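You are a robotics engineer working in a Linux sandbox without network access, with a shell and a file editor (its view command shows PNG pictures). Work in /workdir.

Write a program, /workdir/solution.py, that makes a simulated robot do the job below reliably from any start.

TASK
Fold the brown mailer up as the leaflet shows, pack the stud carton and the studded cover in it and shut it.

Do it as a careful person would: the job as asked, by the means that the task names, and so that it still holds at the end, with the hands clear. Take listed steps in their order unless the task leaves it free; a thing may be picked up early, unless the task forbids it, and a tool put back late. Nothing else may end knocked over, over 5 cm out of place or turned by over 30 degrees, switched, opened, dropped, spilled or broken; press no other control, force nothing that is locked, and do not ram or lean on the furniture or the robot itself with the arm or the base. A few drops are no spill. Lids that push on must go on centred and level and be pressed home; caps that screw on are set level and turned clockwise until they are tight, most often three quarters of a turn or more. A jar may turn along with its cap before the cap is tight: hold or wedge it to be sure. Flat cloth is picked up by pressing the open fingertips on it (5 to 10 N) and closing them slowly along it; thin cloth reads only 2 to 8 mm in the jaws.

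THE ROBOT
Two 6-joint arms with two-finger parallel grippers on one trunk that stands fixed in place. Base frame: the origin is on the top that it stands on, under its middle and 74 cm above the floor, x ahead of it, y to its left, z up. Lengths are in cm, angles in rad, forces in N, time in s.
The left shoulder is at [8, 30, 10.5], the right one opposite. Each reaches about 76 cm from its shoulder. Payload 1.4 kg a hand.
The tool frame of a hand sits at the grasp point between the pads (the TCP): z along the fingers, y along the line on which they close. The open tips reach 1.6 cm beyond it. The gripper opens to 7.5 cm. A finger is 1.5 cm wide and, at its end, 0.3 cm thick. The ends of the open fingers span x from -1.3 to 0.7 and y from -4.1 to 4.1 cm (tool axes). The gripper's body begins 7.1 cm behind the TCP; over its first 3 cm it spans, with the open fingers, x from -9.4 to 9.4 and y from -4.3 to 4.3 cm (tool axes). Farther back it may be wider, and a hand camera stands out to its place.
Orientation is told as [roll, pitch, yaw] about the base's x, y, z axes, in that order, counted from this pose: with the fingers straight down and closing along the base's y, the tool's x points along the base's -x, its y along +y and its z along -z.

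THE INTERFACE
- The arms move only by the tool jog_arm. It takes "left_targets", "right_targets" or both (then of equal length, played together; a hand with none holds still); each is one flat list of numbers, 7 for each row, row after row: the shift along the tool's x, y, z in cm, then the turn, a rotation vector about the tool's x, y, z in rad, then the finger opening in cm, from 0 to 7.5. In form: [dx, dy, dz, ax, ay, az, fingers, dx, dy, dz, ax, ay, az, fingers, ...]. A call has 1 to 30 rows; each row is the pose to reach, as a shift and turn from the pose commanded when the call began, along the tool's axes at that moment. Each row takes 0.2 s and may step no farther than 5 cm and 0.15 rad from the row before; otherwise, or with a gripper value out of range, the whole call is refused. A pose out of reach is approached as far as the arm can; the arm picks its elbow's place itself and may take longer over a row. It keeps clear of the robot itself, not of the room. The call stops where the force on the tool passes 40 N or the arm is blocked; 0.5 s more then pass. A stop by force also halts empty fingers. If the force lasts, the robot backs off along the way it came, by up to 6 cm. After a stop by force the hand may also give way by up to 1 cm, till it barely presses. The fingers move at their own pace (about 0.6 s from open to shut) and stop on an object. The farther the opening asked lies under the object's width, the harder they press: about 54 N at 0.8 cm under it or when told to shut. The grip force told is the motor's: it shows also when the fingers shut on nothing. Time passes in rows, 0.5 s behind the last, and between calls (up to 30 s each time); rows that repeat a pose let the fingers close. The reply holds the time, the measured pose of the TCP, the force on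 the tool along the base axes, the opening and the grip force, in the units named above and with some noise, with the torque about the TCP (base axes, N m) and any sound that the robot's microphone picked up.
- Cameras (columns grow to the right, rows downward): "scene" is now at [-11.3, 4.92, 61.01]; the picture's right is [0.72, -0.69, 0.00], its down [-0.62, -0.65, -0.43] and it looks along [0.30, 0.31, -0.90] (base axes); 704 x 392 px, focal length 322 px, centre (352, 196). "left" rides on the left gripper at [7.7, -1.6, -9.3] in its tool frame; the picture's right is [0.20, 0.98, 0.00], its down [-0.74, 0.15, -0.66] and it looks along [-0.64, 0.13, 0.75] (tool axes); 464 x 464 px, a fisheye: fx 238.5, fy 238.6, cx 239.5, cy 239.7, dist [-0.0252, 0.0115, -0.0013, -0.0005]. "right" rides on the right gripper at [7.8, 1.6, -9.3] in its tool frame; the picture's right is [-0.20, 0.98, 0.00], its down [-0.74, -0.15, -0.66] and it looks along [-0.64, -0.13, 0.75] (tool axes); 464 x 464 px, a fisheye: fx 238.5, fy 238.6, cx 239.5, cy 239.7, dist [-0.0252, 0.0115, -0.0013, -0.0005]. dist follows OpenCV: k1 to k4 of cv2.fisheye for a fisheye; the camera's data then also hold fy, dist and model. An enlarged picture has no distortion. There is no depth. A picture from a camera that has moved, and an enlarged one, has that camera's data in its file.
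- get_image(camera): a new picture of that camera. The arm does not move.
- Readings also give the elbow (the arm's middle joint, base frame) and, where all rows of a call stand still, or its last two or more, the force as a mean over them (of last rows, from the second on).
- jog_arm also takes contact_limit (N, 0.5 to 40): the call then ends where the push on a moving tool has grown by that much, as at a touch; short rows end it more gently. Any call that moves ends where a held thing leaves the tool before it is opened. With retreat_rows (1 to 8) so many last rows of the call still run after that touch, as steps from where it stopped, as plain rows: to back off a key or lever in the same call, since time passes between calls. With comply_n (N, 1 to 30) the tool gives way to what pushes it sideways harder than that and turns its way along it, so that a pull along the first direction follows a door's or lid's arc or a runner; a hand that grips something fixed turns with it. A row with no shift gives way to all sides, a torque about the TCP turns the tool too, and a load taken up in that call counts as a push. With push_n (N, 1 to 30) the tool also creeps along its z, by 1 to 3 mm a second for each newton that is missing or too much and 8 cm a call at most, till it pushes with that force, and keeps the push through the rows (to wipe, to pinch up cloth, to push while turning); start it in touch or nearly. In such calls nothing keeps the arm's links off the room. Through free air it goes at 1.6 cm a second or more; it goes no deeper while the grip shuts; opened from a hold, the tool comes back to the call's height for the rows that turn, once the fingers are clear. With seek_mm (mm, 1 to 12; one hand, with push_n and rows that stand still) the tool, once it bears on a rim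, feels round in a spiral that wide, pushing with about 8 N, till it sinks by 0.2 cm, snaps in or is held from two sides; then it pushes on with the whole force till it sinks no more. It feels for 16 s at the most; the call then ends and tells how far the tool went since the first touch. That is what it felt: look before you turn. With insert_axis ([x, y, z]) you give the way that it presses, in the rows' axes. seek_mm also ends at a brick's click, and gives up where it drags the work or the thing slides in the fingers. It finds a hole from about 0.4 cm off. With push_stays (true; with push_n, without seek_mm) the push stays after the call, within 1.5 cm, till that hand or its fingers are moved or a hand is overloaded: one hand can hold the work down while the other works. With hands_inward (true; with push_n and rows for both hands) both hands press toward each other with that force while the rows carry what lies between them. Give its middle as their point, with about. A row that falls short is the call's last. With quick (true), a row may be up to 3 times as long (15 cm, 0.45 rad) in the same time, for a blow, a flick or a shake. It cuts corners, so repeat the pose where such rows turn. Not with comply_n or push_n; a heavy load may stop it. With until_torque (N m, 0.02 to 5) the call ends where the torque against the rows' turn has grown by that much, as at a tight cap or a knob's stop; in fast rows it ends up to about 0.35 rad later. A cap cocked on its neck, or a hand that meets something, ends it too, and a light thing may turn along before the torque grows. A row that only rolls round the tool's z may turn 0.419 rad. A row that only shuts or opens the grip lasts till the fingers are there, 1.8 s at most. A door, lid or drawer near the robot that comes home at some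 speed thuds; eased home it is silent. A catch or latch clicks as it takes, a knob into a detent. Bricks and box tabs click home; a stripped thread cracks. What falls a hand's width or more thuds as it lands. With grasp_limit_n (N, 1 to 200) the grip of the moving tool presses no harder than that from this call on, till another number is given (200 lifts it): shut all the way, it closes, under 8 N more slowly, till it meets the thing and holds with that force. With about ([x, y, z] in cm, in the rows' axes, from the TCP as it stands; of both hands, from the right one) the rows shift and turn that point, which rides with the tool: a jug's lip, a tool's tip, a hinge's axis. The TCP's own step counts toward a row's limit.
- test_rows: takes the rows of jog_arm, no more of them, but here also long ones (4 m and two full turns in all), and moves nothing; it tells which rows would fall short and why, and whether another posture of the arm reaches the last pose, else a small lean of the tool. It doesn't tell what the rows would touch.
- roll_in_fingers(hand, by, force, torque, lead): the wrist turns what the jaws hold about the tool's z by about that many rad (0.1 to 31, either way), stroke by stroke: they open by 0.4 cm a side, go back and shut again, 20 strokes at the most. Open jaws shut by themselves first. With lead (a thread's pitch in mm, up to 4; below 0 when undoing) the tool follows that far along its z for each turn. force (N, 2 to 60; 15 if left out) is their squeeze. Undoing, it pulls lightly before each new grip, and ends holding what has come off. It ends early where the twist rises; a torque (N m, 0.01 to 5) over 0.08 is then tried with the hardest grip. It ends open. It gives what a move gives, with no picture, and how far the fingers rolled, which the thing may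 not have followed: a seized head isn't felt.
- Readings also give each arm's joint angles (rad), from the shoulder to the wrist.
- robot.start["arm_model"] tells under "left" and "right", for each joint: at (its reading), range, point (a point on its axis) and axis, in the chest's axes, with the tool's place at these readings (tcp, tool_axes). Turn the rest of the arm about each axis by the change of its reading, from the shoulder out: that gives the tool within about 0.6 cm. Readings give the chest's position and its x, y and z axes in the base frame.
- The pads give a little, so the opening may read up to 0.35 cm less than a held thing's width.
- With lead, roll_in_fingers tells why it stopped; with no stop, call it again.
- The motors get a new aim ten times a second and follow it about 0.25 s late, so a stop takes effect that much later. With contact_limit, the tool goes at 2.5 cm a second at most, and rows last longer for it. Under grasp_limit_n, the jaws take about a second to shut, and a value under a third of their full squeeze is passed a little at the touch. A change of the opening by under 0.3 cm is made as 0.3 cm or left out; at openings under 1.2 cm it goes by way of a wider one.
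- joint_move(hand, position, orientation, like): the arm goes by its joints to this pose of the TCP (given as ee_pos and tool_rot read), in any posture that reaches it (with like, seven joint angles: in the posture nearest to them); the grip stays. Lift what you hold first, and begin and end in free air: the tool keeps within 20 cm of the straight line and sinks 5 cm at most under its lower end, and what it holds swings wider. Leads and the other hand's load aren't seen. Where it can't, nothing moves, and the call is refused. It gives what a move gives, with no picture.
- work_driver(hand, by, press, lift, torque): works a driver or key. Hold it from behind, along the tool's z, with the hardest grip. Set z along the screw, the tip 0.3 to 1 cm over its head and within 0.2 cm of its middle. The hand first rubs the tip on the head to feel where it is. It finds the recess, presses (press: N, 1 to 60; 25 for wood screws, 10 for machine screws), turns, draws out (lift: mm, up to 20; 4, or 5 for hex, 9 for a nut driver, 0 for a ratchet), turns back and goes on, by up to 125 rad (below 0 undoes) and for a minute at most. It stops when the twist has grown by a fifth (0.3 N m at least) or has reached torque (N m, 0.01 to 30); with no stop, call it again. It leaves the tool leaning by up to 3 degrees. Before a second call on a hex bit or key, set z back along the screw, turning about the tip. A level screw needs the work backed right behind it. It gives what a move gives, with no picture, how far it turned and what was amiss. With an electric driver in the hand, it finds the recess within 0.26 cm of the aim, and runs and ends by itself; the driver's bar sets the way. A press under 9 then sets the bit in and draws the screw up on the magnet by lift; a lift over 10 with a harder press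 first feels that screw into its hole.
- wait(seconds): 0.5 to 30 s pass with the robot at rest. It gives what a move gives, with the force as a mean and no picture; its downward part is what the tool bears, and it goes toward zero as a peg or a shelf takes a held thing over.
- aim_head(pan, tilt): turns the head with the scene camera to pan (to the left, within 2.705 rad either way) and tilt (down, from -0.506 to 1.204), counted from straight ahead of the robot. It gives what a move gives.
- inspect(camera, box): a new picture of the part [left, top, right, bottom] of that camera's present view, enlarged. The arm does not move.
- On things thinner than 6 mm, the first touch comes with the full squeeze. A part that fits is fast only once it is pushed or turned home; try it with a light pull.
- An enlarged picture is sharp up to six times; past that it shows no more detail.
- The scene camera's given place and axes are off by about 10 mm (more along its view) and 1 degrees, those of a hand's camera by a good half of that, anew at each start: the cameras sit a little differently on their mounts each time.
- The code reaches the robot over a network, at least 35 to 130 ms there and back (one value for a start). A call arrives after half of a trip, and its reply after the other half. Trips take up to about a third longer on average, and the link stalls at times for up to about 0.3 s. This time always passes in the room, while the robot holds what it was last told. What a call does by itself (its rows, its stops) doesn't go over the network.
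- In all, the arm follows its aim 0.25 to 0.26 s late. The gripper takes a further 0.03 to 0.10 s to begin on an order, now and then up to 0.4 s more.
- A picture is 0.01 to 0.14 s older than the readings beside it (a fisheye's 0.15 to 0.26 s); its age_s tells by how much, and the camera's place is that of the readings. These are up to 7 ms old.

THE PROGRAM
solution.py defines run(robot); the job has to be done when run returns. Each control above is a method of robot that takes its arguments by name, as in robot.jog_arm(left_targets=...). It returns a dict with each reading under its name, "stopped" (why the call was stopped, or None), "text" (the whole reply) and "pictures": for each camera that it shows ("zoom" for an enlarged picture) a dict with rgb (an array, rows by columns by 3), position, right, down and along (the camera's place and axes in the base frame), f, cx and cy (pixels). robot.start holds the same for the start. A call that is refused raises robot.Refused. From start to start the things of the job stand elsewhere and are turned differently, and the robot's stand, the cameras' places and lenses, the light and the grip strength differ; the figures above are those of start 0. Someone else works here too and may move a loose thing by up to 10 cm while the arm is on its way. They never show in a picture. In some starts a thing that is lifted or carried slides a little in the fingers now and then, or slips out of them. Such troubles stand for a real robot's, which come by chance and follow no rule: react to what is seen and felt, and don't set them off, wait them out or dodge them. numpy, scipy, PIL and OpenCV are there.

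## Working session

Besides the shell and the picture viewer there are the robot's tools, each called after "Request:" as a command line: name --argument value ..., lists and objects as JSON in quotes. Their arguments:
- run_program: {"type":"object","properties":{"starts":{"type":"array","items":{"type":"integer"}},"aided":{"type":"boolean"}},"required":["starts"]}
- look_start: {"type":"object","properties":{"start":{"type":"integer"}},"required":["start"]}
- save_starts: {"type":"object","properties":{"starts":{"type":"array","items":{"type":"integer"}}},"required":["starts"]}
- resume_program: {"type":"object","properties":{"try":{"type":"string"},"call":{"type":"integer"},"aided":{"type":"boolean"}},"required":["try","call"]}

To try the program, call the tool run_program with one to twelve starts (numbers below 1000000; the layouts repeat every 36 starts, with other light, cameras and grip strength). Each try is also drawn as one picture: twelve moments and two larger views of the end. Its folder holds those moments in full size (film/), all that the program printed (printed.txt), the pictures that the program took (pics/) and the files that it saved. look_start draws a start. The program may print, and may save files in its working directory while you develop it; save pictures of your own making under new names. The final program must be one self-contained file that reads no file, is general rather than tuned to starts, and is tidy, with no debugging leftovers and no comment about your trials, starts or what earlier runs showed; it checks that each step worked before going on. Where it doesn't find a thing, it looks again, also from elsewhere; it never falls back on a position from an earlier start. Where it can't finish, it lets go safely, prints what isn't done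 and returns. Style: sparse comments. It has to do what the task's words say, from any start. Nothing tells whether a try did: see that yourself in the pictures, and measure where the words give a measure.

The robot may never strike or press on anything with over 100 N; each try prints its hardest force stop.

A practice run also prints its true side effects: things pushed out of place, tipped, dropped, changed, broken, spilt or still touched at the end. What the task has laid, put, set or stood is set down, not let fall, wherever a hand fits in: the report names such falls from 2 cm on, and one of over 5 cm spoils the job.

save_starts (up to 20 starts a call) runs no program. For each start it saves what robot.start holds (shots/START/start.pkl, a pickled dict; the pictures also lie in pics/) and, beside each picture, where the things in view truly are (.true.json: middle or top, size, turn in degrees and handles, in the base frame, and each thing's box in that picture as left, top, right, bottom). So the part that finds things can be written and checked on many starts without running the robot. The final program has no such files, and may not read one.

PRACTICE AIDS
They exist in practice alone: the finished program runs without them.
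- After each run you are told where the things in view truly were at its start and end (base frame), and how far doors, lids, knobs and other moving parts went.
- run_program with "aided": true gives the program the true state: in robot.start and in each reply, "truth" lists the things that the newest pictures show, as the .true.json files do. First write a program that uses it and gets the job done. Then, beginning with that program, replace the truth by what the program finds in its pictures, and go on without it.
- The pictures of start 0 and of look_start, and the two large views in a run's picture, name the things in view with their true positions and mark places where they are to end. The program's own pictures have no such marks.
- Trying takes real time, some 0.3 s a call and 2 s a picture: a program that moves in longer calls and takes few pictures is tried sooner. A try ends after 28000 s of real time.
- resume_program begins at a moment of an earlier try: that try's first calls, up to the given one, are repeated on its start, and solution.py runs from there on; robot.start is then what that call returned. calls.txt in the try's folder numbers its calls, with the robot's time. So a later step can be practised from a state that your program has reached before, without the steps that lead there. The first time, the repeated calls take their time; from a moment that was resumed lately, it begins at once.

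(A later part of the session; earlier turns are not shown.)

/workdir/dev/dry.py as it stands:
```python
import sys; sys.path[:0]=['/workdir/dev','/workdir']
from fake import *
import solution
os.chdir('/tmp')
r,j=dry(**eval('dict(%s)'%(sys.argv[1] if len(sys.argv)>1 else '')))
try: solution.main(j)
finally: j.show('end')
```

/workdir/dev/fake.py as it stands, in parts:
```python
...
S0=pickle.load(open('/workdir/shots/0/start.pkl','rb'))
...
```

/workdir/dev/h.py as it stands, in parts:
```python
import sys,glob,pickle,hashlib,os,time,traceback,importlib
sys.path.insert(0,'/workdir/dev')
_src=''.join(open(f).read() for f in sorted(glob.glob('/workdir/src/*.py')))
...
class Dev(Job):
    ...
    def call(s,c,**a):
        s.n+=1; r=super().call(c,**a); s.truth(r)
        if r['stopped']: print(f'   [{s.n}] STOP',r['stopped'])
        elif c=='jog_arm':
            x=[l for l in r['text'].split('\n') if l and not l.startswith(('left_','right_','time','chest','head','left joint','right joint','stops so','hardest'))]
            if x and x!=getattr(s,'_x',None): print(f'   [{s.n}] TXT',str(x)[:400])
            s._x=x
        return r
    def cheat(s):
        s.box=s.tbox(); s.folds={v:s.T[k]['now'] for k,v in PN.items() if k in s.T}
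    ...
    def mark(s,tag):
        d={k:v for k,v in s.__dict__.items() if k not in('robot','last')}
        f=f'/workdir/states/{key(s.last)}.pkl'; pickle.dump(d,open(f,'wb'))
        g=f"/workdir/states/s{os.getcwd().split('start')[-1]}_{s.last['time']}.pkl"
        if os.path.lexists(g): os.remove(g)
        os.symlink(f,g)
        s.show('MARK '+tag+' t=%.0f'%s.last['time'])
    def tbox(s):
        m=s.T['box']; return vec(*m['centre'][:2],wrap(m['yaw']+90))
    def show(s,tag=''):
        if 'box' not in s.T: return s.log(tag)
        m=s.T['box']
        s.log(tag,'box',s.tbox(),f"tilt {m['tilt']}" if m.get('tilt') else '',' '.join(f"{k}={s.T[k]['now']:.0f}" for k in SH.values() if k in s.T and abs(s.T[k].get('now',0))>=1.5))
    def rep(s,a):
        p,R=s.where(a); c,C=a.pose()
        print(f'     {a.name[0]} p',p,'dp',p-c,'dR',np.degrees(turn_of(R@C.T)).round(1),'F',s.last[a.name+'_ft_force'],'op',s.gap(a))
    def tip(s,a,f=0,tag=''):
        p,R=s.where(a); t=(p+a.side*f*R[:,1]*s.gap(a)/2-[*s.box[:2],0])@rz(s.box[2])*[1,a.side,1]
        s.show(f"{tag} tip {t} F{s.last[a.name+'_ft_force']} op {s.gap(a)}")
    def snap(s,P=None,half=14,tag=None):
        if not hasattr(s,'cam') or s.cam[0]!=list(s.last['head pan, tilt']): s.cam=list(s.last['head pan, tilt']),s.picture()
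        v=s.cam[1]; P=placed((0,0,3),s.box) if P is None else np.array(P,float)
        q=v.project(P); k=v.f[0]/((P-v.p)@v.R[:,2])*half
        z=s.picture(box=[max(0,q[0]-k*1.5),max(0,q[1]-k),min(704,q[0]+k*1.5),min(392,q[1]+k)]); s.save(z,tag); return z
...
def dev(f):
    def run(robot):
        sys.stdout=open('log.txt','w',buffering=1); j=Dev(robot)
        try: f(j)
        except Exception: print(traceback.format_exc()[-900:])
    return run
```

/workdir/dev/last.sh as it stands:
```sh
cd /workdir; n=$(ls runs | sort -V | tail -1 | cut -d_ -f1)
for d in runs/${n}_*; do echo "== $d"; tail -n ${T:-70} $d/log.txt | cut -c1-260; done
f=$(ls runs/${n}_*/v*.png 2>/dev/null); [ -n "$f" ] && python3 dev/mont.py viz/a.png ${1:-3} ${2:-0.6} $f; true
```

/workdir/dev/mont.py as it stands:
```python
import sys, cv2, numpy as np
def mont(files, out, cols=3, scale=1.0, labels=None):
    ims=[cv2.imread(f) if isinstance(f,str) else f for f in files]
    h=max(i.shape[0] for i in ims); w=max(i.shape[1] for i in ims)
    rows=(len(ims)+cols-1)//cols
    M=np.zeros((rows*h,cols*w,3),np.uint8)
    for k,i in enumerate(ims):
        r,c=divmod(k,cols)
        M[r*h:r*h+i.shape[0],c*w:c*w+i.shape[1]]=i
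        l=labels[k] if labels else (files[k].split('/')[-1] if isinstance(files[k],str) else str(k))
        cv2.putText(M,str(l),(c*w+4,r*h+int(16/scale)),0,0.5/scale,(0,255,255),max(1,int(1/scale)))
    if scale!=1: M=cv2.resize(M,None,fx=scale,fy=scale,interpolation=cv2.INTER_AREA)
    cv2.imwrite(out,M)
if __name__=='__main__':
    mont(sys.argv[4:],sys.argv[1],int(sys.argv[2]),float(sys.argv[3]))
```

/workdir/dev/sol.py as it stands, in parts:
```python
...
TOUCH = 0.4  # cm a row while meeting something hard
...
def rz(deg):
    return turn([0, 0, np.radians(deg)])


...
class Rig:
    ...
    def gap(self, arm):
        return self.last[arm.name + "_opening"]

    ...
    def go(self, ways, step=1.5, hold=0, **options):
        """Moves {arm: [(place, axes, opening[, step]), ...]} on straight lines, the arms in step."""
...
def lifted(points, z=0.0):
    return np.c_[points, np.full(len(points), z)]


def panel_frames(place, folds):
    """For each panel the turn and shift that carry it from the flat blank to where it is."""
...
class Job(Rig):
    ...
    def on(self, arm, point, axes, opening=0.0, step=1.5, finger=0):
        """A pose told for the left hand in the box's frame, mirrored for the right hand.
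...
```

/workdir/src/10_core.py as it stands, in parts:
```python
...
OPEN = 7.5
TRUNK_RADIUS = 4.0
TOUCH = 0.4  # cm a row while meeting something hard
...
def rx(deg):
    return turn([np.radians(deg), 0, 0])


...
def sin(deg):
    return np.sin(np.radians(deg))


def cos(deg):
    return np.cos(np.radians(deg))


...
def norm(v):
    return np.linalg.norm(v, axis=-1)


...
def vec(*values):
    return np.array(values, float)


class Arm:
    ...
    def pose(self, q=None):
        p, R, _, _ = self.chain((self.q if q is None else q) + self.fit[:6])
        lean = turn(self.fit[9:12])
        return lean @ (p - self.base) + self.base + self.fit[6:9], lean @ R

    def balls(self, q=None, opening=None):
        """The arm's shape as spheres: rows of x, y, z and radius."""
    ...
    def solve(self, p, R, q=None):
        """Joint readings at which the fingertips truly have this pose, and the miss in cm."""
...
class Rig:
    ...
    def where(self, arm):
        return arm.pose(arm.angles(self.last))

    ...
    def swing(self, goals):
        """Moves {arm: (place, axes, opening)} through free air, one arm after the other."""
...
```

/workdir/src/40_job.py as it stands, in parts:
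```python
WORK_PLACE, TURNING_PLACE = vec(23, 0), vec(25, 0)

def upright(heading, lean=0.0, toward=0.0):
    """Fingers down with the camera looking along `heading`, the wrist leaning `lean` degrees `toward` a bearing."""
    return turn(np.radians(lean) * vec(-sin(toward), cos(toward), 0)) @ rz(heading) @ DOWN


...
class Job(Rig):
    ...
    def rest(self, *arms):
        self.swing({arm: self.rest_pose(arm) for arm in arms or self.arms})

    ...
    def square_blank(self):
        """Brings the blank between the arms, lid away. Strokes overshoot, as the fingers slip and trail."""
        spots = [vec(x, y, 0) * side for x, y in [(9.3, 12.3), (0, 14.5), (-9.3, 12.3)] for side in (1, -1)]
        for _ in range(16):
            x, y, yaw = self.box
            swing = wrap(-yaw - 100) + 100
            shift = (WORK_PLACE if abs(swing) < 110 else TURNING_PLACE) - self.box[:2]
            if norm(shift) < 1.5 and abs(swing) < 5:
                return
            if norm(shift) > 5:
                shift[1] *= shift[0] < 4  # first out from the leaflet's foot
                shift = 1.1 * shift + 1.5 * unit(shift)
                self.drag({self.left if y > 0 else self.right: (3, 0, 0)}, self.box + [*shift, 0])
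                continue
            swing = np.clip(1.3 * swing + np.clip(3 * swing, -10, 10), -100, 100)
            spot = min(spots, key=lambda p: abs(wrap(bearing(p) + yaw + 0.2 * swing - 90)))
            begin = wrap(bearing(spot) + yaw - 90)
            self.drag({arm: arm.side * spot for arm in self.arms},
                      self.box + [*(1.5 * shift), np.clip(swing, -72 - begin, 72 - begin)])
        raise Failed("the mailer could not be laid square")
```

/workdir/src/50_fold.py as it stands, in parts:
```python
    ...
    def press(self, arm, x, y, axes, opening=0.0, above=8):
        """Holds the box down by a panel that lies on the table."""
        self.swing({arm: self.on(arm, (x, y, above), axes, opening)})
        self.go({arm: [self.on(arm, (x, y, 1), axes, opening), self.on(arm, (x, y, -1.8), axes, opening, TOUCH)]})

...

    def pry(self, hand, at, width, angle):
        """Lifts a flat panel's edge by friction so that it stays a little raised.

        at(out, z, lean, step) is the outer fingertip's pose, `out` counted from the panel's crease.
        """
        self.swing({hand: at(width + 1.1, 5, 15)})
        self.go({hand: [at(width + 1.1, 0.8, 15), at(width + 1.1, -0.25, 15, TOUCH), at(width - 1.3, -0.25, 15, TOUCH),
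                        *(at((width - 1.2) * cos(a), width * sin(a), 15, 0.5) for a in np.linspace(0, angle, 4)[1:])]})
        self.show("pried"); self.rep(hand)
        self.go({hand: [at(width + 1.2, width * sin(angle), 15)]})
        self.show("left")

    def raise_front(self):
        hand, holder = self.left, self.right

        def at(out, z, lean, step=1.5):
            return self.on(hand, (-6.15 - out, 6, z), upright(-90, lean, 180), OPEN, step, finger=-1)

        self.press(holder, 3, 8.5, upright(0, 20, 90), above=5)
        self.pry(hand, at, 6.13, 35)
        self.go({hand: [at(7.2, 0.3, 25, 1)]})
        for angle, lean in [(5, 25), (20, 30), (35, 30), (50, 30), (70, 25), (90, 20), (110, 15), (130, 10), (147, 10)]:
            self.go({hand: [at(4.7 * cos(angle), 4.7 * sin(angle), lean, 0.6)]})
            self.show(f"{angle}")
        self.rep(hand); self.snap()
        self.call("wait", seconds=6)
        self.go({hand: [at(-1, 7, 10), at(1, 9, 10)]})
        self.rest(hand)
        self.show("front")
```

```bash
cd /workdir; sed -i 's/^TRUNK_RADIUS = 4.0/TRUNK_RADIUS = 4.8/' src/10_core.py
cat > dev/des.py <<'E'
from fake import *
import itertools
class P0: start=S0
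J=Job(P0); J.box=vec(24.5,0,0); L,Rr=J.arms
def ik(a,pose):
    q,m=a.solve(*pose[:2]); return q,m,np.degrees(np.minimum(q-a.limits[0],a.limits[1]-q).min())
def B(a,pose): return a.balls(ik(a,pose)[0],pose[2])
def gapb(A,C): return (cdist(A[:,:3],C[:,:3])-A[:,3:]-C[:,3]).min()
def trunk(A): return (norm(A[:,:2])-A[:,3]).min()-TRUNK_RADIUS
def panels(A,folds,skip=2):
    fr=panel_frames(J.box,folds)
    return {n:gapb(A[skip:],lifted(p@fr[n][0].T+fr[n][1],.15)) for n,p in PANEL_POINTS.items()}
E
cat > /tmp/t.py <<'E'
from des import *
for Y,l,l2 in((3,10,0),(3,10,10),(5,10,0)):
  H=[B(L,J.on(L,(x,Y,z),rx(-l2)@upright(-90,l,180),OPEN,finger=-1)) for x,z in((-13.4,3),(-10.5,0),(-10,3.5))]
  H2=[B(L,J.on(L,(-6.15-r*cos(a),Y2,r*sin(a)),rx(-25)@upright(-90,ll,180),OPEN,finger=-1)) for Y2 in [Y] for r,a,ll in((7.2,0,25),(4.7,50,25),(4.7,90,20),(4.7,147,20))]
  print(Y,l,l2,[round(trunk(h),1) for h in H+H2])
  o=[]
  for x,y,h,le,t,op in itertools.product((2,),(0,3),(-90,-60,-30,0),(15,30),(30,60,90),(0,7.5)):
    if op and (t-h)%180: continue
    p=J.on(Rr,(x,y,0),upright(h,le,t),op); q,m,mg=ik(Rr,p)
    if m<.1: b=B(Rr,p); o.append((round(min(gapb(b,k) for k in H),1),round(min(gapb(b,k) for k in H2),1),x,y,h,le,t,op,round(mg)))
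  o=np.array(o)
  for op in (0,7.5):
    for y in (0,3): s=o[(o[:,7]==op)&(o[:,3]==y)]; print(s[np.argsort(-s[:,:2].min(1))[:2]])
E
cd dev; python3 - < /tmp/t.py
```

```text
3 10 0 [np.float64(1.8), np.float64(4.7), np.float64(5.2), np.float64(-1.5), np.float64(3.6), np.float64(8.0), np.float64(11.6)]
[[  0.9  -0.5   2.    0.  -60.   30.   30.    0.   18. ]
 [ -0.6   0.2   2.    0.  -30.   30.   90.    0.   56. ]]
[[  1.5   3.2   2.    3.  -30.   30.   60.    0.   41. ]
 [  1.    2.7   2.    3.  -30.   30.   90.    0.   51. ]]
[[ -3.9  -1.7   2.    0.  -90.   30.   90.    7.5  53. ]
 [ -3.6  -4.    2.    0.  -90.   15.   90.    7.5  45. ]]
[[ -2.5  -0.9   2.    3.  -90.   30.   90.    7.5  48. ]
 [ -3.4  -2.5   2.    3.  -90.   15.   90.    7.5  46. ]]
3 10 10 [np.float64(1.8), np.float64(4.7), np.float64(5.2), np.float64(-1.5), np.float64(3.6), np.float64(8.0), np.float64(11.6)]
[[  0.3   1.3   2.    0.  -30.   30.   60.    0.   42. ]
 [  0.8   0.2   2.    0.  -30.   30.   90.    0.   56. ]]
[[  2.9   3.2   2.    3.  -30.   30.   60.    0.   41. ]
 [  1.8   2.8   2.    3.  -30.   30.   30.    0.   20. ]]
[[ -2.7  -1.7   2.    0.  -90.   30.   90.    7.5  53. ]
 [ -4.1  -4.    2.    0.  -90.   15.   90.    7.5  45. ]]
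[[ -1.7  -0.9   2.    3.  -90.   30.   90.    7.5  48. ]
 [ -2.9  -2.5   2.    3.  -90.   15.   90.    7.5  46. ]]
5 10 0 [np.float64(1.8), np.float64(4.7), np.float64(5.2), np.float64(-1.3), np.float64(4.2), np.float64(8.2), np.float64(12.1)]
[[  0.7   2.    2.    0.  -30.   30.   90.    0.   56. ]
 [  0.6   2.6   2.    0.  -30.   30.   60.    0.   42. ]]
[[  2.9   4.8   2.    3.  -30.   30.   60.    0.   41. ]
 [  2.    4.6   2.    3.  -30.   30.   30.    0.   20. ]]
[[ -2.8  -1.2   2.    0.  -90.   30.   90.    7.5  53. ]
 [ -3.9  -2.9   2.    0.  -90.   15.   90.    7.5  45. ]]
[[ -1.9   0.    2.    3.  -90.   30.   90.    7.5  48. ]
 [ -2.4  -1.1   2.    3.  -90.   15.   90.    7.5  46. ]]
```

```bash
cd /workdir; cat > solution.py <<'E'
import sys; sys.path.insert(0,'/workdir/dev')
from h import *
def pinch(j,hand,crease,out,width,top,zz=-1.2,extra=.3):
    # out: bearing from crease to the free edge
    o=vec(cos(out),sin(out),0); heading=-90 if out==180 else 0; f=-int(np.sign(upright(heading)[:,1]@o))
    inset=OPEN-width-1
    at=lambda z,lean,op,step=1.5,d=inset: j.on(hand,vec(*crease,z)-d*o,upright(heading,lean,out),op,step,finger=f)
    j.cheat(); j.swing({hand:at(3.5,3,OPEN)})
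    j.go({hand:[at(1,3,OPEN),at(zz,3,OPEN,TOUCH)]}); j.tip(hand,-f,'down'); j.rep(hand)
    op=OPEN-1-extra
    j.go({hand:[at(zz,3,op,.15)]},hold=1); j.tip(hand,-f,'closed')
    for l in (0,-3,-8,-top):
        j.go({hand:[at(zz,l,op+.3*l/top,.3)]}); j.tip(hand,-f,l)
    j.go({hand:[at(zz,-top,OPEN),at(4,-top/2,OPEN)]}); j.show('left')
def main(j):
    pinch(j,j.left,(-6.15,4),180,6.13,35)
    pinch(j,j.left,(8.7,10.5),90,5.74,25)
    pinch(j,j.right,(0,17.3),90,6.2,25)
run=dev(main)
E
python3 dev/dry.py "box=(23.4,-.7,-4)" | grep -v hits | cut -c1-200
```

```text
[2] t=6.6 down tip [-13.29   4.     0.01] F[0, 0, 0] op 7.5 box [23.4 -0.7 -4. ]  
     l p [14.16  3.93  0.21] dp [-0.02 -0.02  1.61] dR [-0.3 -0.1 -0.4] F [0, 0, 0] op 7.5
[3] t=8.3 closed tip [-12.58   3.95   0.02] F[0, 0, 0] op 6.23 box [23.3 -0.7 -3.9]  
[4] t=9.2 0 tip [-12.31   3.87   0.28] F[0, 0, 0] op 6.17 box [23.4 -0.7 -4. ]  
[5] t=10.1 -3 tip [-12.24   3.84   0.59] F[0, 0, 0] op 6.2 box [23.4 -0.7 -4. ]  FW=3
[6] t=11.2 -8 tip [-12.14   3.8    1.16] F[0, 0, 0] op 6.14 box [23.5 -0.7 -3.9]  FW=8
[7] t=14.9 -35 tip [-10.76   3.81   3.82] F[0, 0, 0] op 5.85 box [23.5 -0.7 -4. ]  FW=2
[8] t=16.4 left box [23.5 -0.7 -4. ]  FW=2
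[10] t=22.0 down tip [ 8.72 17.29  0.01] F[0, 0, 0] op 7.49 box [23.5 -0.7 -4. ]  FW=2
     l p [33.17 12.21  0.21] dp [0.06 0.06 1.61] dR [-0.1 -0.5  0.4] F [0, 0, 0] op 7.49
[11] t=23.7 closed tip [ 8.79 16.47  0.02] F[0, 0, 0] op 6.22 box [23.5 -0.7 -3.9]  FW=2
[12] t=24.6 0 tip [ 8.87 16.24  0.24] F[0, 0, 0] op 6.21 box [23.5 -0.7 -4. ]  FW=2
[13] t=25.5 -3 tip [ 8.89 16.19  0.58] F[0, 0, 0] op 6.19 box [23.5 -0.7 -4. ]  FW=2 lBE=4
[14] t=26.6 -8 tip [ 8.92 16.1   1.15] F[0, 0, 0] op 6.12 box [23.5 -0.7 -4. ]  FW=2 lBE=10
[15] t=29.1 -25 tip [ 8.91 15.45  2.91] F[0, 0, 0] op 5.88 box [23.5 -0.8 -4.1]  FW=2 lBE=28
[16] t=30.4 left box [23.5 -0.8 -4.1]  FW=2 lBE=11
[18] t=34.8 down tip [-0.04 24.45  0.01] F[0, 0, 0] op 7.49 box [23.5 -0.8 -4.1]  FW=2 lBE=11
     r p [ 22.   -21.46   0.21] dp [-0.01  0.03  1.6 ] dR [ 0.   0.  -0.3] F [0, 0, 0] op 7.49
[19] t=36.5 closed tip [ 0.02 23.73  0.01] F[0, 0, 0] op 6.25 box [23.4 -0.8 -4.1]  FW=2 lBE=11
[20] t=37.4 0 tip [ 0.08 23.42  0.24] F[0, 0, 0] op 6.23 box [23.5 -0.7 -4.1]  FW=2 lBE=11 rIW=2
[21] t=38.3 -3 tip [ 0.11 23.31  0.53] F[0, 0, 0] op 6.21 box [23.4 -0.6 -3.9]  FW=2 lBE=11 rIW=3
[22] t=39.4 -8 tip [ 0.15 23.17  1.09] F[0, 0, 0] op 6.12 box [23.4 -0.6 -3.8]  FW=2 lBE=11 rIW=9
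[23] t=41.9 -25 tip [ 0.14 22.57  2.87] F[0, 0, 0] op 5.84 box [23.4 -0.5 -3.7]  FW=2 lBE=11 rIW=26
[24] t=43.2 left box [23.4 -0.5 -3.7]  FW=2 lBE=11 rIW=10
[24] t=43.2 end box [23.4 -0.5 -3.7]  FW=2 lBE=11 rIW=10
```

Request:
resume_program --try "021_start13" --call 138 --aided true

```text
start 13: the program ran to its end; ended at 315 s after 24 calls; force stops 0; side effects: none; picture: runs/029_start13/film.png
truly, at the start (base frame, cm): brown mailer middle [21.8, 1.4, 0.2], turned 79.0 degrees; stud carton middle [9.1, 60.9, 1.0], turned -2.0 degrees; brown mailer inside top [21.4, 1.5, 0.3], turned 79.0 degrees; studded cover middle [19.3, 36.6, 0.9], turned -129.0 degrees; brown mailer left front ear middle [28.2, -13.3, 0.2], turned to -0.0 degrees (shut 90.0, open 0.0); brown mailer left inner wall middle [17.9, -18.8, 0.2], turned to 0.0 degrees (shut 90.0, open 0.0); brown mailer left wall top middle [18.6, -15.6, 0.2], turned to 0.0 degrees (shut 90.0, open 0.0); brown mailer left outer wall middle [19.2, -12.2, 0.2], turned to 0.0 degrees (shut 90.0, open 0.0); brown mailer front wall middle [30.8, -0.3, 0.2], turned to 0.0 degrees (shut 90.0, open 0.0); brown mailer left back ear middle [10.4, -9.9, 0.2], turned to 0.0 degrees (shut 90.0, open 0.0); brown mailer right inner wall middle [25.6, 21.7, 0.2], turned to 0.0 degrees (shut 90.0, open 0.0); brown mailer back wall middle [12.7, 3.1, 0.2], turned to -0.0 degrees (shut 90.0, open 0.0); brown mailer right front ear middle [33.2, 12.7, 0.2], turned to -0.0 degrees (shut 90.0, open 0.0); brown mailer right wall top middle [25.0, 18.4, 0.2], turned to 0.0 degrees (shut 90.0, open 0.0)
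truly, at the end (base frame, cm): brown mailer middle [23.2, -0.7, 0.2], turned -94.0 degrees; stud carton middle [9.1, 60.9, 1.0], turned -2.0 degrees; brown mailer inside top [23.6, -0.7, 0.3], turned -94.0 degrees; studded cover middle [19.3, 36.6, 0.9], turned -129.0 degrees; brown mailer left back ear middle [33.2, 11.9, 0.2], turned to 0.4 degrees (shut 90.0, open 0.0); brown mailer right inner wall middle [21.7, -21.2, 0.2], turned to 0.0 degrees (shut 90.0, open 0.0); brown mailer right wall top middle [22.0, -17.9, 0.2], turned to 0.6 degrees (shut 90.0, open 0.0); brown mailer right outer wall middle [22.2, -14.5, 0.2], turned to -0.0 degrees (shut 90.0, open 0.0); brown mailer left outer wall middle [24.2, 13.2, 0.2], turned to 0.0 degrees (shut 90.0, open 0.0); brown mailer left lid wing middle [42.4, 9.9, 0.2], turned to 0.4 degrees (shut 90.0, open 0.0); brown mailer left wall top middle [24.5, 16.6, 0.2], turned to 0.4 degrees (shut 90.0, open 0.0); brown mailer right back ear middle [31.3, -14.5, 0.2], turned to 0.5 degrees (shut 90.0, open 0.0); brown mailer left inner wall middle [24.7, 19.9, 0.2], turned to -0.0 degrees (shut 90.0, open 0.0); brown mailer right front ear middle [13.2, -13.2, 0.2], turned to 0.8 degrees (shut 90.0, open 0.0); brown mailer back wall middle [32.4, -1.3, 0.2], turned to -0.0 degrees (shut 90.0, open 0.0); brown mailer lid middle [41.4, -2.0, 0.2], turned to 0.0 degrees (shut 90.0, open 0.0)
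truly, parts that move: brown mailer left front ear turns from 90 (shut) to 0 (open) degrees: -0 at the start, -0 to 0.9 on the way, 0.9 at the end; brown mailer left inner wall turns from 90 (shut) to 0 (open) degrees: 0 at the start, 0 to 0 on the way, -0 at the end; brown mailer left wall top turns from 90 (shut) to 0 (open) degrees: 0 at the start, 0 to 0.4 on the way, 0.4 at the end; brown mailer left outer wall turns from 90 (shut) to 0 (open) degrees: 0 at the start, 0 to 0.1 on the way, 0 at the end; brown mailer front wall turns from 90 (shut) to 0 (open) degrees: 0 at the start, 0 to 0.1 on the way, 0.1 at the end; brown mailer left back ear turns from 90 (shut) to 0 (open) degrees: 0 at the start, 0 to 0.4 on the way, 0.4 at the end; brown mailer right inner wall turns from 90 (shut) to 0 (open) degrees: 0 at the start, 0 to 0 on the way, 0 at the end; brown mailer back wall turns from 90 (shut) to 0 (open) degrees: -0 at the start, -0 to 0.1 on the way, -0 at the end
```

```bash
cd /workdir; sh dev/last.sh
```

```text
== runs/029_start13
[140] down tip [-13.24   4.11  -0.25] F[0.4, -1.9, 12.7] op 7.46 box [23.4 -0.7 -4. ]  
     l p [14.19  4.1  -0.05] dp [0.02 0.15 1.34] dR [-0.  -0.   0.6] F [0.4, -1.9, 12.7] op 7.46
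[141] closed tip [-12.52   4.25  -0.29] F[-3.2, 2.6, 7.4] op 6.24 box [23.2 -0.7 -4. ]  
[142] 0 tip [-12.53   4.17   0.03] F[-3.1, 3.7, 8.5] op 6.19 box [23.2 -0.7 -4. ]  
[143] -3 tip [-12.53   4.2    0.42] F[-2.8, 2.7, 7.6] op 6.19 box [23.3 -0.7 -4. ]  
[144] -8 tip [-12.5    4.19   0.95] F[-4.2, 3.4, 6.9] op 6.19 box [23.3 -0.7 -4. ]  
[145] -35 tip [-11.32   4.18   3.7 ] F[-2.8, 2.6, 3.4] op 5.88 box [23.2 -0.7 -4. ]  
[146] left box [23.4 -0.7 -4. ]  
[148] down tip [ 8.67 17.25 -0.33] F[2.2, -1.0, 11.3] op 7.46 box [23.4 -0.7 -4. ]  
     l p [33.   12.19 -0.15] dp [-0.02  0.04  1.25] dR [ 0.2 -0.   0.1] F [2.2, -1.0, 11.3] op 7.46
[149] closed tip [ 8.67 16.39 -0.29] F[-2.0, 4.6, 6.3] op 6.12 box [23.4 -0.6 -4. ]  
[150] 0 tip [ 8.69 16.36  0.04] F[-3.7, 5.7, 5.9] op 6.12 box [23.4 -0.6 -4. ]  
[151] -3 tip [ 8.72 16.34  0.35] F[-1.8, 3.7, 6.6] op 6.12 box [23.4 -0.6 -4. ]  
[152] -8 tip [ 8.71 16.33  0.97] F[-3.0, 4.7, 6.8] op 6.12 box [23.4 -0.6 -4. ]  
[153] -25 tip [ 8.64 15.64  2.71] F[-2.1, 3.9, 3.8] op 5.81 box [23.4 -0.5 -4. ]  
[154] left box [23.4 -0.6 -4. ]  
[156] down tip [-0.07 24.47 -0.47] F[2.1, 1.1, 15.7] op 7.49 box [23.4 -0.6 -4. ]  
     r p [ 21.9  -21.27  -0.28] dp [-0.05  0.02  1.12] dR [-0.   0.5 -0.2] F [2.1, 1.1, 15.7] op 7.49
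[157] closed tip [-0.08 23.67 -0.45] F[-1.7, -6.6, 10.5] op 6.36 box [23.3 -0.6 -4. ]  
[158] 0 tip [-0.07 23.76 -0.16] F[-0.9, -4.7, 10.2] op 6.38 box [23.3 -0.6 -4. ]  
[159] -3 tip [-0.01 23.46  0.17] F[-1.8, -4.2, 8.9] op 6.05 box [23.3 -0.6 -4. ]  
[160] -8 tip [ 0.02 23.45  0.75] F[-0.7, -4.6, 9.7] op 6.05 box [23.3 -0.6 -4. ]  
[161] -25 tip [-0.03 22.95  2.7 ] F[-0.6, -1.8, 7.9] op 6.05 box [23.3 -0.6 -4. ]  
[162] left box [23.2 -0.7 -4. ]  
```

```bash
cd /workdir; cat > solution.py <<'E'
import sys; sys.path.insert(0,'/workdir/dev')
from h import *
def pinch(j,hand,crease,out,width,top,zz=-1.2,extra=.5,lim=None):
    o=vec(cos(out),sin(out),0); heading=-90 if out==180 else 0; f=-int(np.sign(upright(heading)[:,1]@o))
    op=width+.8
    inn=lambda z,lean,op,step=1.5,d=.8: j.on(hand,vec(*crease,z)-d*o,upright(heading,lean,out),op,step,finger=f)
    at=lambda d,z,step=1.5: j.on(hand,vec(*crease,z)+(width+d)*o,upright(heading,9,out),op,step,finger=-f)
    j.cheat(); j.swing({hand:at(.8,3)})
    j.go({hand:[at(.8,.8),at(.8,-.2,TOUCH),at(-.7,-.2,TOUCH)]}); j.tip(hand,-f,'in')
    j.go({hand:[inn(zz,2,op,.4,1.2)]}); j.tip(hand,-f,'down')
    op-=extra
    j.go({hand:[inn(zz,2,op,.15,1.2)]},hold=1); j.tip(hand,-f,'closed')
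    for l in (-3,-8,-15,-top):
        j.go({hand:[inn(zz,l,op+.6*l/top,.3)]}); j.tip(hand,-f,l)
    j.go({hand:[inn(zz,-top,OPEN),inn(4,-top/2,OPEN)]}); j.show('left')
def main(j):
    pinch(j,j.left,(-6.15,4),180,6.13,35)
    pinch(j,j.left,(8.7,10.5),90,5.74,25)
    pinch(j,j.right,(0,17.3),90,6.2,25)
    pinch(j,j.right,(8.7,10.5),90,5.74,25,extra=.9)
run=dev(main)
E
python3 dev/dry.py "box=(23.4,-.7,-4)" | grep -v hits | grep "left\|TIGHT"| cut -c1-200
```

```text
[9] t=17.5 left box [23.8 -0.8 -4. ]  FW=11
[18] t=32.6 left box [23.7 -1.  -4.5]  FW=11 lBE=11
[27] t=46.5 left box [23.6 -0.3 -3.7]  FW=11 lBE=11 rIW=13
[36] t=59.8 left box [23.5  0.2 -3.1]  FW=11 lBE=11 rBE=7 rIW=13
```

Request:
resume_program --try "021_start13" --call 138 --aided true

```text
start 13: the program ran to its end; ended at 332 s after 36 calls; force stops 0; side effects: none; picture: runs/030_start13/film.png
truly, at the start (base frame, cm): brown mailer middle [21.8, 1.4, 0.2], turned 79.0 degrees; stud carton middle [9.1, 60.9, 1.0], turned -2.0 degrees; brown mailer inside top [21.4, 1.5, 0.3], turned 79.0 degrees; studded cover middle [19.3, 36.6, 0.9], turned -129.0 degrees; brown mailer left front ear middle [28.2, -13.3, 0.2], turned to -0.0 degrees (shut 90.0, open 0.0); brown mailer left inner wall middle [17.9, -18.8, 0.2], turned to 0.0 degrees (shut 90.0, open 0.0); brown mailer left wall top middle [18.6, -15.6, 0.2], turned to 0.0 degrees (shut 90.0, open 0.0); brown mailer left outer wall middle [19.2, -12.2, 0.2], turned to 0.0 degrees (shut 90.0, open 0.0); brown mailer front wall middle [30.8, -0.3, 0.2], turned to 0.0 degrees (shut 90.0, open 0.0); brown mailer left back ear middle [10.4, -9.9, 0.2], turned to 0.0 degrees (shut 90.0, open 0.0); brown mailer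 right inner wall middle [25.6, 21.7, 0.2], turned to 0.0 degrees (shut 90.0, open 0.0); brown mailer back wall middle [12.7, 3.1, 0.2], turned to -0.0 degrees (shut 90.0, open 0.0); brown mailer right front ear middle [33.2, 12.7, 0.2], turned to -0.0 degrees (shut 90.0, open 0.0); brown mailer right wall top middle [25.0, 18.4, 0.2], turned to 0.0 degrees (shut 90.0, open 0.0)
truly, at the end (base frame, cm): brown mailer middle [24.0, 0.3, 0.2], turned -95.0 degrees; stud carton middle [9.1, 60.9, 1.0], turned -2.0 degrees; brown mailer inside top [24.4, 0.3, 0.3], turned -95.0 degrees; studded cover middle [19.3, 36.6, 0.9], turned -129.0 degrees; brown mailer right back ear middle [32.0, -13.6, 0.2], turned to 0.1 degrees (shut 90.0, open 0.0); brown mailer left back ear middle [34.1, 12.8, 0.2], turned to 0.4 degrees (shut 90.0, open 0.0); brown mailer left outer wall middle [25.1, 14.2, 0.2], turned to 0.0 degrees (shut 90.0, open 0.0); brown mailer right outer wall middle [22.9, -13.5, 0.2], turned to 0.1 degrees (shut 90.0, open 0.0); brown mailer right wall top middle [22.6, -16.9, 0.2], turned to 0.2 degrees (shut 90.0, open 0.0); brown mailer left lid wing middle [43.3, 10.8, 0.2], turned to 0.3 degrees (shut 90.0, open 0.0); brown mailer right lid wing middle [41.4, -13.1, 0.2], turned to 0.4 degrees (shut 90.0, open 0.0); brown mailer left wall top middle [25.4, 17.6, 0.2], turned to 0.4 degrees (shut 90.0, open 0.0); brown mailer right inner wall middle [22.4, -20.2, 0.2], turned to 1.3 degrees (shut 90.0, open 0.0); brown mailer back wall middle [33.2, -0.4, 0.2], turned to 0.0 degrees (shut 90.0, open 0.0); brown mailer left inner wall middle [25.7, 20.9, 0.2], turned to -0.0 degrees (shut 90.0, open 0.0); brown mailer lid middle [42.2, -1.1, 0.2], turned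 to 0.0 degrees (shut 90.0, open 0.0)
truly, parts that move: brown mailer left front ear turns from 90 (shut) to 0 (open) degrees: -0 at the start, -0 to 0.9 on the way, 0.9 at the end; brown mailer left inner wall turns from 90 (shut) to 0 (open) degrees: 0 at the start, 0 to 0 on the way, -0 at the end; brown mailer left wall top turns from 90 (shut) to 0 (open) degrees: 0 at the start, 0 to 0.4 on the way, 0.4 at the end; brown mailer left outer wall turns from 90 (shut) to 0 (open) degrees: 0 at the start, 0 to 0.2 on the way, 0 at the end; brown mailer front wall turns from 90 (shut) to 0 (open) degrees: 0 at the start, 0 to 4.5 on the way, 0.5 at the end; brown mailer left back ear turns from 90 (shut) to 0 (open) degrees: 0 at the start, 0 to 4.5 on the way, 0.4 at the end; brown mailer right inner wall turns from 90 (shut) to 0 (open) degrees: 0 at the start, -0.2 to 17.3 on the way, 1.3 at the end; brown mailer back wall turns from 90 (shut) to 0 (open) degrees: -0 at the start, -0 to 0.1 on the way, 0 at the end
```

```bash
cd /workdir; sh dev/last.sh
```

```text
== runs/030_start13
[140] in tip [-11.65   4.16  -0.14] F[-1.2, 5.3, -1.0] op 6.98 box [23.8 -0.8 -4. ]  
[141] down tip [-11.75   4.08  -0.24] F[-0.6, 1.4, 6.8] op 6.96 box [23.8 -0.8 -5. ]  
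[142] closed tip [-11.52   4.06  -0.19] F[-2.0, 3.6, 8.7] op 6.48 box [24.  -0.8 -5. ]  
[143] -3 tip [-11.56   4.03   0.26] F[-2.0, 2.7, 6.5] op 6.48 box [24.  -0.8 -5. ]  FW=4
[144] -8 tip [-11.42   4.02   0.82] F[-2.0, 2.8, 7.5] op 6.43 box [24.  -0.8 -5. ]  
[145] -15 tip [-11.1    4.     1.55] F[-1.0, 2.0, 6.8] op 6.1 box [23.9 -0.8 -5. ]  
[146] -35 tip [-10.16   4.08   3.53] F[-1.7, 2.9, 5.6] op 5.78 box [23.9 -0.8 -4. ]  
[147] left box [23.9 -0.8 -4. ]  
[149] in tip [ 8.74 15.82 -0.2 ] F[-4.1, 3.2, -1.1] op 6.58 box [23.8 -1.1 -4. ]  
[150] down tip [ 8.82 15.83 -0.23] F[-0.5, 1.9, 6.2] op 6.58 box [23.8 -1.1 -4. ]  
[151] closed tip [ 8.79 15.65 -0.21] F[0.2, 2.9, 5.7] op 6.12 box [23.8 -1.2 -5. ]  
[152] -3 tip [ 8.79 15.63  0.2 ] F[-2.2, 4.1, 4.1] op 6.1 box [23.8 -1.2 -5. ]  lBE=4
[153] -8 tip [ 8.84 15.49  0.8 ] F[-2.3, 2.6, 5.6] op 5.78 box [23.8 -1.4 -5. ]  
[154] -15 tip [ 8.82 15.36  1.58] F[-3.4, 4.6, 4.4] op 5.78 box [23.8 -1.4 -5. ]  
[155] -25 tip [ 8.75 14.87  2.52] F[-2.1, 2.8, 4.7] op 5.47 box [23.8 -1.3 -5. ]  
[156] left box [23.8 -1.4 -5. ]  
[158] in tip [-0.09 22.85 -0.25] F[-2.3, -2.5, 0.1] op 7.01 box [24.  -0.8 -5. ]  
[159] down tip [ 0.02 22.93 -0.49] F[-3.6, -1.7, 9.6] op 6.98 box [24.  -0.7 -5. ]  
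[160] closed tip [ 0.03 22.84 -0.43] F[-2.1, -4.2, 9.4] op 6.7 box [24.  -0.8 -5. ]  
[161] -3 tip [ 0.04 22.84  0.08] F[0.9, -3.4, 10.6] op 6.53 box [24.  -0.7 -5. ]  rWT=3 rIW=2
[162] -8 tip [ 0.05 22.72  0.68] F[-1.7, -2.7, 8.5] op 6.29 box [24.  -0.7 -5. ]  rWT=4 rIW=6
[163] -15 tip [ 0.02 22.6   1.46] F[-1.7, -2.7, 8.1] op 6.26 box [24.  -0.7 -5. ]  rWT=9 rIW=9
[164] -25 tip [-0.01 22.15  2.67] F[-0.7, -2.7, 8.2] op 6.05 box [24.  -0.6 -5. ]  rWT=12 rIW=17
[165] left box [24.  -0.7 -5. ]  
[167] in tip [ 8.74 15.37 -0.22] F[-2.6, -1.9, -1.1] op 6.5 box [24.  0. -5.]  
[168] down tip [ 8.81 15.5  -0.38] F[-3.3, -3.0, 6.0] op 6.48 box [24.  0. -5.]  
[169] closed tip [ 8.84 15.15 -0.35] F[-2.9, -3.4, 5.2] op 5.64 box [24.   0.2 -5. ]  
[170] -3 tip [ 8.9 15.2  0.1] F[-0.4, -2.9, 5.7] op 5.62 box [24.   0.2 -5. ]  rBE=5
[171] -8 tip [ 8.86 15.16  0.63] F[-1.9, -3.4, 5.4] op 5.62 box [24.   0.2 -5. ]  rBE=10
[172] -15 tip [ 8.83 14.94  1.31] F[-2.2, -2.2, 5.1] op 5.28 box [24.   0.3 -5. ]  
[173] -25 tip [ 8.85 14.5   2.1 ] F[-1.3, -3.5, 4.6] op 4.97 box [24.   0.2 -5. ]  
[174] left box [24.   0.3 -5. ]  
```

```bash
cd /workdir; python3 - <<'E'
s=open('src/50_fold.py').read()
s=s[:s.index("    def pry(")]+'''    def pry(self, hand, at, width, angle):
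        """Lifts a flat panel by friction on its edge so that it stays a little raised.

        at(out, z, step) is the outer fingertip's pose, `out` counted from the panel's crease.
        """
        self.swing({hand: at(width + 0.9, 3)})
        self.go({hand: [at(width + 0.9, 0.8), at(width + 0.9, -0.3, TOUCH), at(width - 1.8, -0.3, TOUCH)]})
        self.tip(hand, -1, "in")
        for a in np.linspace(0, angle, 5)[1:]:
            self.go({hand: [at(width * cos(a) - 1.6, width * sin(a), 0.5)]})
            self.tip(hand, -1, a)
        self.go({hand: [at(width + 0.7, width * sin(angle))]})
        self.show("left")

    def raise_front(self):
        hand, holder = self.left, self.right

        def at(out, z, step=1.5, lean=15, aside=8):
            return self.on(hand, (-6.15 - out, 3, z), rx(-aside) @ upright(-90, lean, 180), OPEN, step, finger=-1)

        self.press(holder, 2, 3, upright(-30, 30, 60), above=4)
        self.pry(hand, at, 6.13, 50)
        self.go({hand: [at(6.6, 0.5, 1, 18, 25), at(5.3, 0.5, 1, 22, 25)]})
        for angle, reach in [(22, 4.9), (45, 4.6), (70, 4.5), (90, 4.5), (110, 4.5), (130, 4.5), (150, 4.5)]:
            self.go({hand: [at(reach * cos(angle), reach * sin(angle), 0.6, 25, 25)]})
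            self.tip(hand, -1, angle)
        self.call("wait", seconds=6)
        self.go({hand: [at(0, 6, 1.5, 25, 25), at(3, 8, 1.5, 15, 25)]})
        self.rest(hand)
        self.show("front")

'''
open('src/50_fold.py','w').write(s)
E
sed -i 's/WORK_PLACE, TURNING_PLACE = vec(23, 0), vec(25, 0)/WORK_PLACE = vec(25.5, 0)/; s/(WORK_PLACE if abs(swing) < 110 else TURNING_PLACE)/WORK_PLACE/' src/40_job.py
cat > solution.py <<'E'
import sys; sys.path.insert(0,'/workdir/dev')
from h import *
def main(j):
    j.square_blank(); j.mark('squared')
    j.raise_front(); j.rest(); j.mark('front'); j.snap()
run=dev(main)
E
python3 dev/dry.py "box=(23.4,-.7,-4)" | cut -c1-200
```

```text
[7] blank 0.8373123407363892 [25. -1.  0.]
[7] t=15.1 [26.55  0.35 11.2 ] [24.5  -0.69  0.73] box [24.7 -0.6  0.7]  
        hits l.f0/lOW:7.2 l.f1/lOW:5.9 r.f0/rOW:9.0 r.f1/rOW:14.3
[7] t=15.1 squared box [24.7 -0.6  0.7]  
[11] t=27.9 in tip [-12.1    2.89   0.12] F[0, 0, 0] op 7.54 box [24.7 -0.5  0.7]  
        hits r.f1/floor:12.7 l.f1/table:16.8 l.f1/FW:5.1
[12] t=29.2 12.5 tip [-11.96   2.93   1.26] F[0, 0, 0] op 7.53 box [24.7 -0.5  0.6]  FW=10
        hits l.f1/table:4.1 r.f1/floor:11.9 l.f1/FW:4.6
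[13] t=30.3 25.0 tip [-11.5    2.94   2.64] F[0, 0, 0] op 7.53 box [24.7 -0.5  0.6]  FW=23
        hits r.f1/floor:11.8 l.f1/FW:4.5
[14] t=31.4 37.5 tip [-10.7    2.92   3.94] F[0, 0, 0] op 7.53 box [24.8 -0.5  0.6]  FW=37
        hits r.f1/floor:11.8 l.f1/FW:4.9
[15] t=32.5 50.0 tip [-9.46  2.91  5.  ] F[0, 0, 0] op 7.52 box [24.8 -0.5  0.5]  FW=49
        hits r.f1/floor:11.7 l.f1/FW:5.0
[16] t=33.6 left box [24.8 -0.5  0.5]  FW=22
        hits r.f1/floor:11.7 l.f1/FW:2.2
[18] t=36.6 22 tip [-10.77   3.01   1.82] F[0, 0, 0] op 7.5 box [24.8 -0.5  0.5]  FW=32
        hits r.f1/floor:11.7 l.f1/FW:0.3
[19] t=37.9 45 tip [-9.63  3.    3.2 ] F[0, 0, 0] op 7.51 box [24.8 -0.5  0.5]  FW=48
        hits r.f1/floor:11.6 l.f1/FW:0.9
[20] t=39.2 70 tip [-7.96  2.99  4.2 ] F[0, 0, 0] op 7.51 box [24.8 -0.5  0.5]  FW=67
        hits r.f1/floor:11.6 l.f1/FW:1.2
[21] t=40.3 90 tip [-6.54  2.94  4.48] F[0, 0, 0] op 7.51 box [24.8 -0.5  0.5]  FW=83
        hits r.f1/floor:11.6 l.f1/FW:1.5
[22] t=41.4 110 tip [-5.05  2.86  4.29] F[0, 0, 0] op 7.51 box [24.8 -0.5  0.5]  FW=103
        hits r.f1/floor:11.6 l.f1/FW:2.2
[23] t=42.5 130 tip [-3.63  2.77  3.64] F[0, 0, 0] op 7.51 box [24.9 -0.5  0.5]  FW=125
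        hits r.f1/floor:11.6 l.f1/FW:2.6
[24] t=43.6 150 tip [-2.94  2.52  2.94] F[0, 0, 0] op 7.51 box [24.9 -0.5  0.5]  FW=139
        hits r.f1/floor:11.7 l.f1/FW:8.0
[27] t=55.6 front box [25.1 -0.5  0.3]  FW=81
        hits r.f1/floor:11.7 l.f1/FW:7.6
[28] t=59.1 front box [  71.9  -19.  -127.2] tilt 171 FW=83 rFE=6 lOW=2 rOW=3
        hits r.f1/floor:20.8 r.f0''/FW:0.7
[28] t=59.1 end box [  71.9  -19.  -127.2] tilt 171 FW=83 rFE=6 lOW=2 rOW=3
```

```bash
cd /workdir; sed -i 's/j.raise_front(); j.rest();/j.raise_front(); j.leave(j.right,(0,0,5));/' solution.py; python3 dev/dry.py "box=(23.4,-.7,-4)" | tail -3 | cut -c1-200
```

```text
[29] t=60.0 front box [25.1 -0.6  0.4]  FW=81
        hits r.f1/floor:11.2
[29] t=60.0 end box [25.1 -0.6  0.4]  FW=81
```

Request:
resume_program --try "021_start13" --call 138 --aided true

```text
start 13: the program ran to its end; ended at 336 s after 31 calls; force stops 0; side effects: none; picture: runs/031_start13/film.png
truly, at the start (base frame, cm): brown mailer middle [21.8, 1.4, 0.2], turned 79.0 degrees; stud carton middle [9.1, 60.9, 1.0], turned -2.0 degrees; brown mailer inside top [21.4, 1.5, 0.3], turned 79.0 degrees; studded cover middle [19.3, 36.6, 0.9], turned -129.0 degrees; brown mailer left front ear middle [28.2, -13.3, 0.2], turned to -0.0 degrees (shut 90.0, open 0.0); brown mailer left inner wall middle [17.9, -18.8, 0.2], turned to 0.0 degrees (shut 90.0, open 0.0); brown mailer left wall top middle [18.6, -15.6, 0.2], turned to 0.0 degrees (shut 90.0, open 0.0); brown mailer left outer wall middle [19.2, -12.2, 0.2], turned to 0.0 degrees (shut 90.0, open 0.0); brown mailer front wall middle [30.8, -0.3, 0.2], turned to 0.0 degrees (shut 90.0, open 0.0); brown mailer left back ear middle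 [10.4, -9.9, 0.2], turned to 0.0 degrees (shut 90.0, open 0.0); brown mailer right inner wall middle [25.6, 21.7, 0.2], turned to 0.0 degrees (shut 90.0, open 0.0); brown mailer back wall middle [12.7, 3.1, 0.2], turned to -0.0 degrees (shut 90.0, open 0.0); brown mailer right front ear middle [33.2, 12.7, 0.2], turned to -0.0 degrees (shut 90.0, open 0.0); brown mailer right wall top middle [25.0, 18.4, 0.2], turned to 0.0 degrees (shut 90.0, open 0.0)
truly, at the end (base frame, cm): brown mailer middle [24.4, -0.2, 0.2], turned -90.0 degrees; stud carton middle [9.1, 60.9, 1.0], turned -2.0 degrees; brown mailer inside top [24.8, -0.2, 0.3], turned -90.0 degrees; studded cover middle [19.3, 36.6, 0.9], turned -129.0 degrees; brown mailer right inner wall middle [24.5, -20.8, 0.2], turned to -0.0 degrees (shut 90.0, open 0.0); brown mailer left inner wall middle [24.4, 20.5, 0.2], turned to -0.0 degrees (shut 90.0, open 0.0); brown mailer right wall top middle [24.5, -17.4, 0.2], turned to 0.6 degrees (shut 90.0, open 0.0); brown mailer left wall top middle [24.4, 17.1, 0.2], turned to 0.4 degrees (shut 90.0, open 0.0); brown mailer right outer wall middle [24.5, -14.1, 0.2], turned to 0.0 degrees (shut 90.0, open 0.0); brown mailer left outer wall middle [24.4, 13.7, 0.2], turned to 0.0 degrees (shut 90.0, open 0.0); brown mailer right back ear middle [33.5, -13.4, 0.2], turned to 0.5 degrees (shut 90.0, open 0.0); brown mailer left back ear middle [33.5, 13.1, 0.2], turned to 0.3 degrees (shut 90.0, open 0.0); brown mailer right front ear middle [15.4, -13.4, 0.2], turned to 0.8 degrees (shut 90.0, open 0.0); brown mailer left front ear middle [15.4, 13.1, 0.2], turned to 0.9 degrees (shut 90.0, open 0.0); brown mailer right lid wing middle [42.8, -12.1, 0.1], turned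 to 0.4 degrees (shut 90.0, open 0.0); brown mailer left lid wing middle [42.8, 11.8, 0.1], turned to 0.3 degrees (shut 90.0, open 0.0)
truly, parts that move: brown mailer left front ear turns from 90 (shut) to 0 (open) degrees: -0 at the start, -0 to 0.9 on the way, 0.9 at the end; brown mailer left inner wall turns from 90 (shut) to 0 (open) degrees: 0 at the start, 0 to 0 on the way, -0 at the end; brown mailer left wall top turns from 90 (shut) to 0 (open) degrees: 0 at the start, 0 to 0.4 on the way, 0.4 at the end; brown mailer left outer wall turns from 90 (shut) to 0 (open) degrees: 0 at the start, 0 to 0 on the way, 0 at the end; brown mailer front wall turns from 90 (shut) to 0 (open) degrees: 0 at the start, 0 to 0.1 on the way, 0 at the end; brown mailer left back ear turns from 90 (shut) to 0 (open) degrees: 0 at the start, 0 to 0.4 on the way, 0.3 at the end; brown mailer right inner wall turns from 90 (shut) to 0 (open) degrees: 0 at the start, 0 to 0 on the way, -0 at the end; brown mailer back wall turns from 90 (shut) to 0 (open) degrees: -0 at the start, -0 to 0.1 on the way, 0.1 at the end
```

```bash
cd /workdir; sh dev/last.sh
```

```text
== runs/031_start13
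[145] blank 1.09379243850708 [25.  0.  0.]
[145] [ 26.57   0.32 371.2 ] [24.59 -0.49  0.73] box [24.6 -0.6  0. ]  
[145] MARK squared t=286 box [24.6 -0.6  0. ]  
[149] in tip [-12.06   3.32  -0.09] F[-4.0, 2.4, 1.5] op 7.49 box [24.5 -0.3  0. ]  
[150] 12.5 tip [-10.92   2.95   1.18] F[-0.9, 0.1, -2.8] op 7.49 box [24.5 -0.2  0. ]  
[151] 25.0 tip [-10.34   2.88   2.53] F[0.3, -2.1, -1.9] op 7.49 box [24.5 -0.2  0. ]  
[152] 37.5 tip [-9.6   2.99  3.72] F[-1.1, 0.3, -1.4] op 7.49 box [24.5 -0.2  0. ]  
[153] 50.0 tip [-8.49  2.98  4.86] F[-0.7, 3.8, -2.2] op 7.49 box [24.5 -0.2  0. ]  
[154] left box [24.5 -0.2  0. ]  
[156] 22 tip [-10.9    2.77   1.9 ] F[0.2, -0.9, -0.3] op 7.49 box [24.5 -0.2  0. ]  
[157] 45 tip [-9.45  3.    3.2 ] F[-0.7, -1.7, -2.0] op 7.49 box [24.5 -0.2  0. ]  
[158] 70 tip [-7.67  2.91  4.31] F[0.1, -0.3, -1.7] op 7.49 box [24.5 -0.2  0. ]  
[159] 90 tip [-6.17  3.03  4.46] F[-2.0, 2.5, -0.9] op 7.49 box [24.5 -0.2  0. ]  
[160] 110 tip [-4.7   3.04  4.19] F[-0.6, 2.6, -1.0] op 7.49 box [24.5 -0.2  0. ]  
[161] 130 tip [-3.32  3.19  3.5 ] F[-1.5, 0.4, 1.5] op 7.49 box [24.5 -0.2  0. ]  
[162] 150 tip [-2.28  3.1   2.21] F[-1.0, 0.7, 1.7] op 7.49 box [24.5 -0.2  0. ]  
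[165] front box [24.5 -0.2  0. ]  
[167] MARK front t=336 box [24.4 -0.2  0. ]  
```

```bash
cd /workdir; cat > solution.py <<'E'
import sys; sys.path.insert(0,'/workdir/dev')
from h import *
def main(j):
    hand=j.left
    j.press(j.right, 2, 3, upright(-30, 30, 60), above=4)
    base=dict(lean=15,aside=0,zz=-.3,push=1.8,rise=.4,Y=4,yaw=0)
    for ch in [{},{'rise':.1},{'zz':-1},{'push':1.0},{'push':2.8},{'aside':8,'rise':.1},{'aside':8,'zz':-1},{'aside':20,'zz':-1},{'aside':-5,'Y':6},{'lean':5},{'lean':10},{'lean':19},{'yaw':10},{'yaw':-10},{'zz':-1,'push':2.8},{'rise':1},{}]:
        c={**base,**ch}; j.cheat(); R=rz(c['yaw'])@rx(-c['aside'])@upright(-90,c['lean'],180)
        at=lambda out,z,step=1.5: j.on(hand,(-12.28-out,c['Y'],z),R,OPEN,step,finger=-1)
        def tip():
            p,R=j.where(hand); t=(p-R[:,1]*j.gap(hand)/2-[*j.box[:2],0])@rz(j.box[2]); return '(%.2f %.2f Fx%s FW%s)'%(-t[0]-12.28,t[2],j.last['left_ft_force'][0],j.T['FW']['now'])
        if not ch: j.swing({hand: at(.8, 2)})
        o=[]
        j.go({hand:[at(.8,.8),at(.8,c['zz'],TOUCH),at(-c['push'],c['zz'],TOUCH)]}); o.append(tip())
        j.go({hand:[at(-c['push'],.75,c['rise'])]}); o.append(tip())
        j.call('wait',seconds=2); o.append(j.T['FW']['now'])
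        j.go({hand:[at(.8,.8)]}); print(ch,*o,j.T['FW']['now'],j.tbox())
run=dev(main)
E
python3 dev/dry.py "box=(24.6,-.6,0)" | grep TIGHT | head -20
```

```text
   [40] TIGHT arms 1.0 trunk 3.8
   [41] TIGHT arms 1.1 trunk 7.0
   [60] TIGHT arms 1.3 trunk 3.4
   [61] TIGHT arms 1.4 trunk 6.7
```

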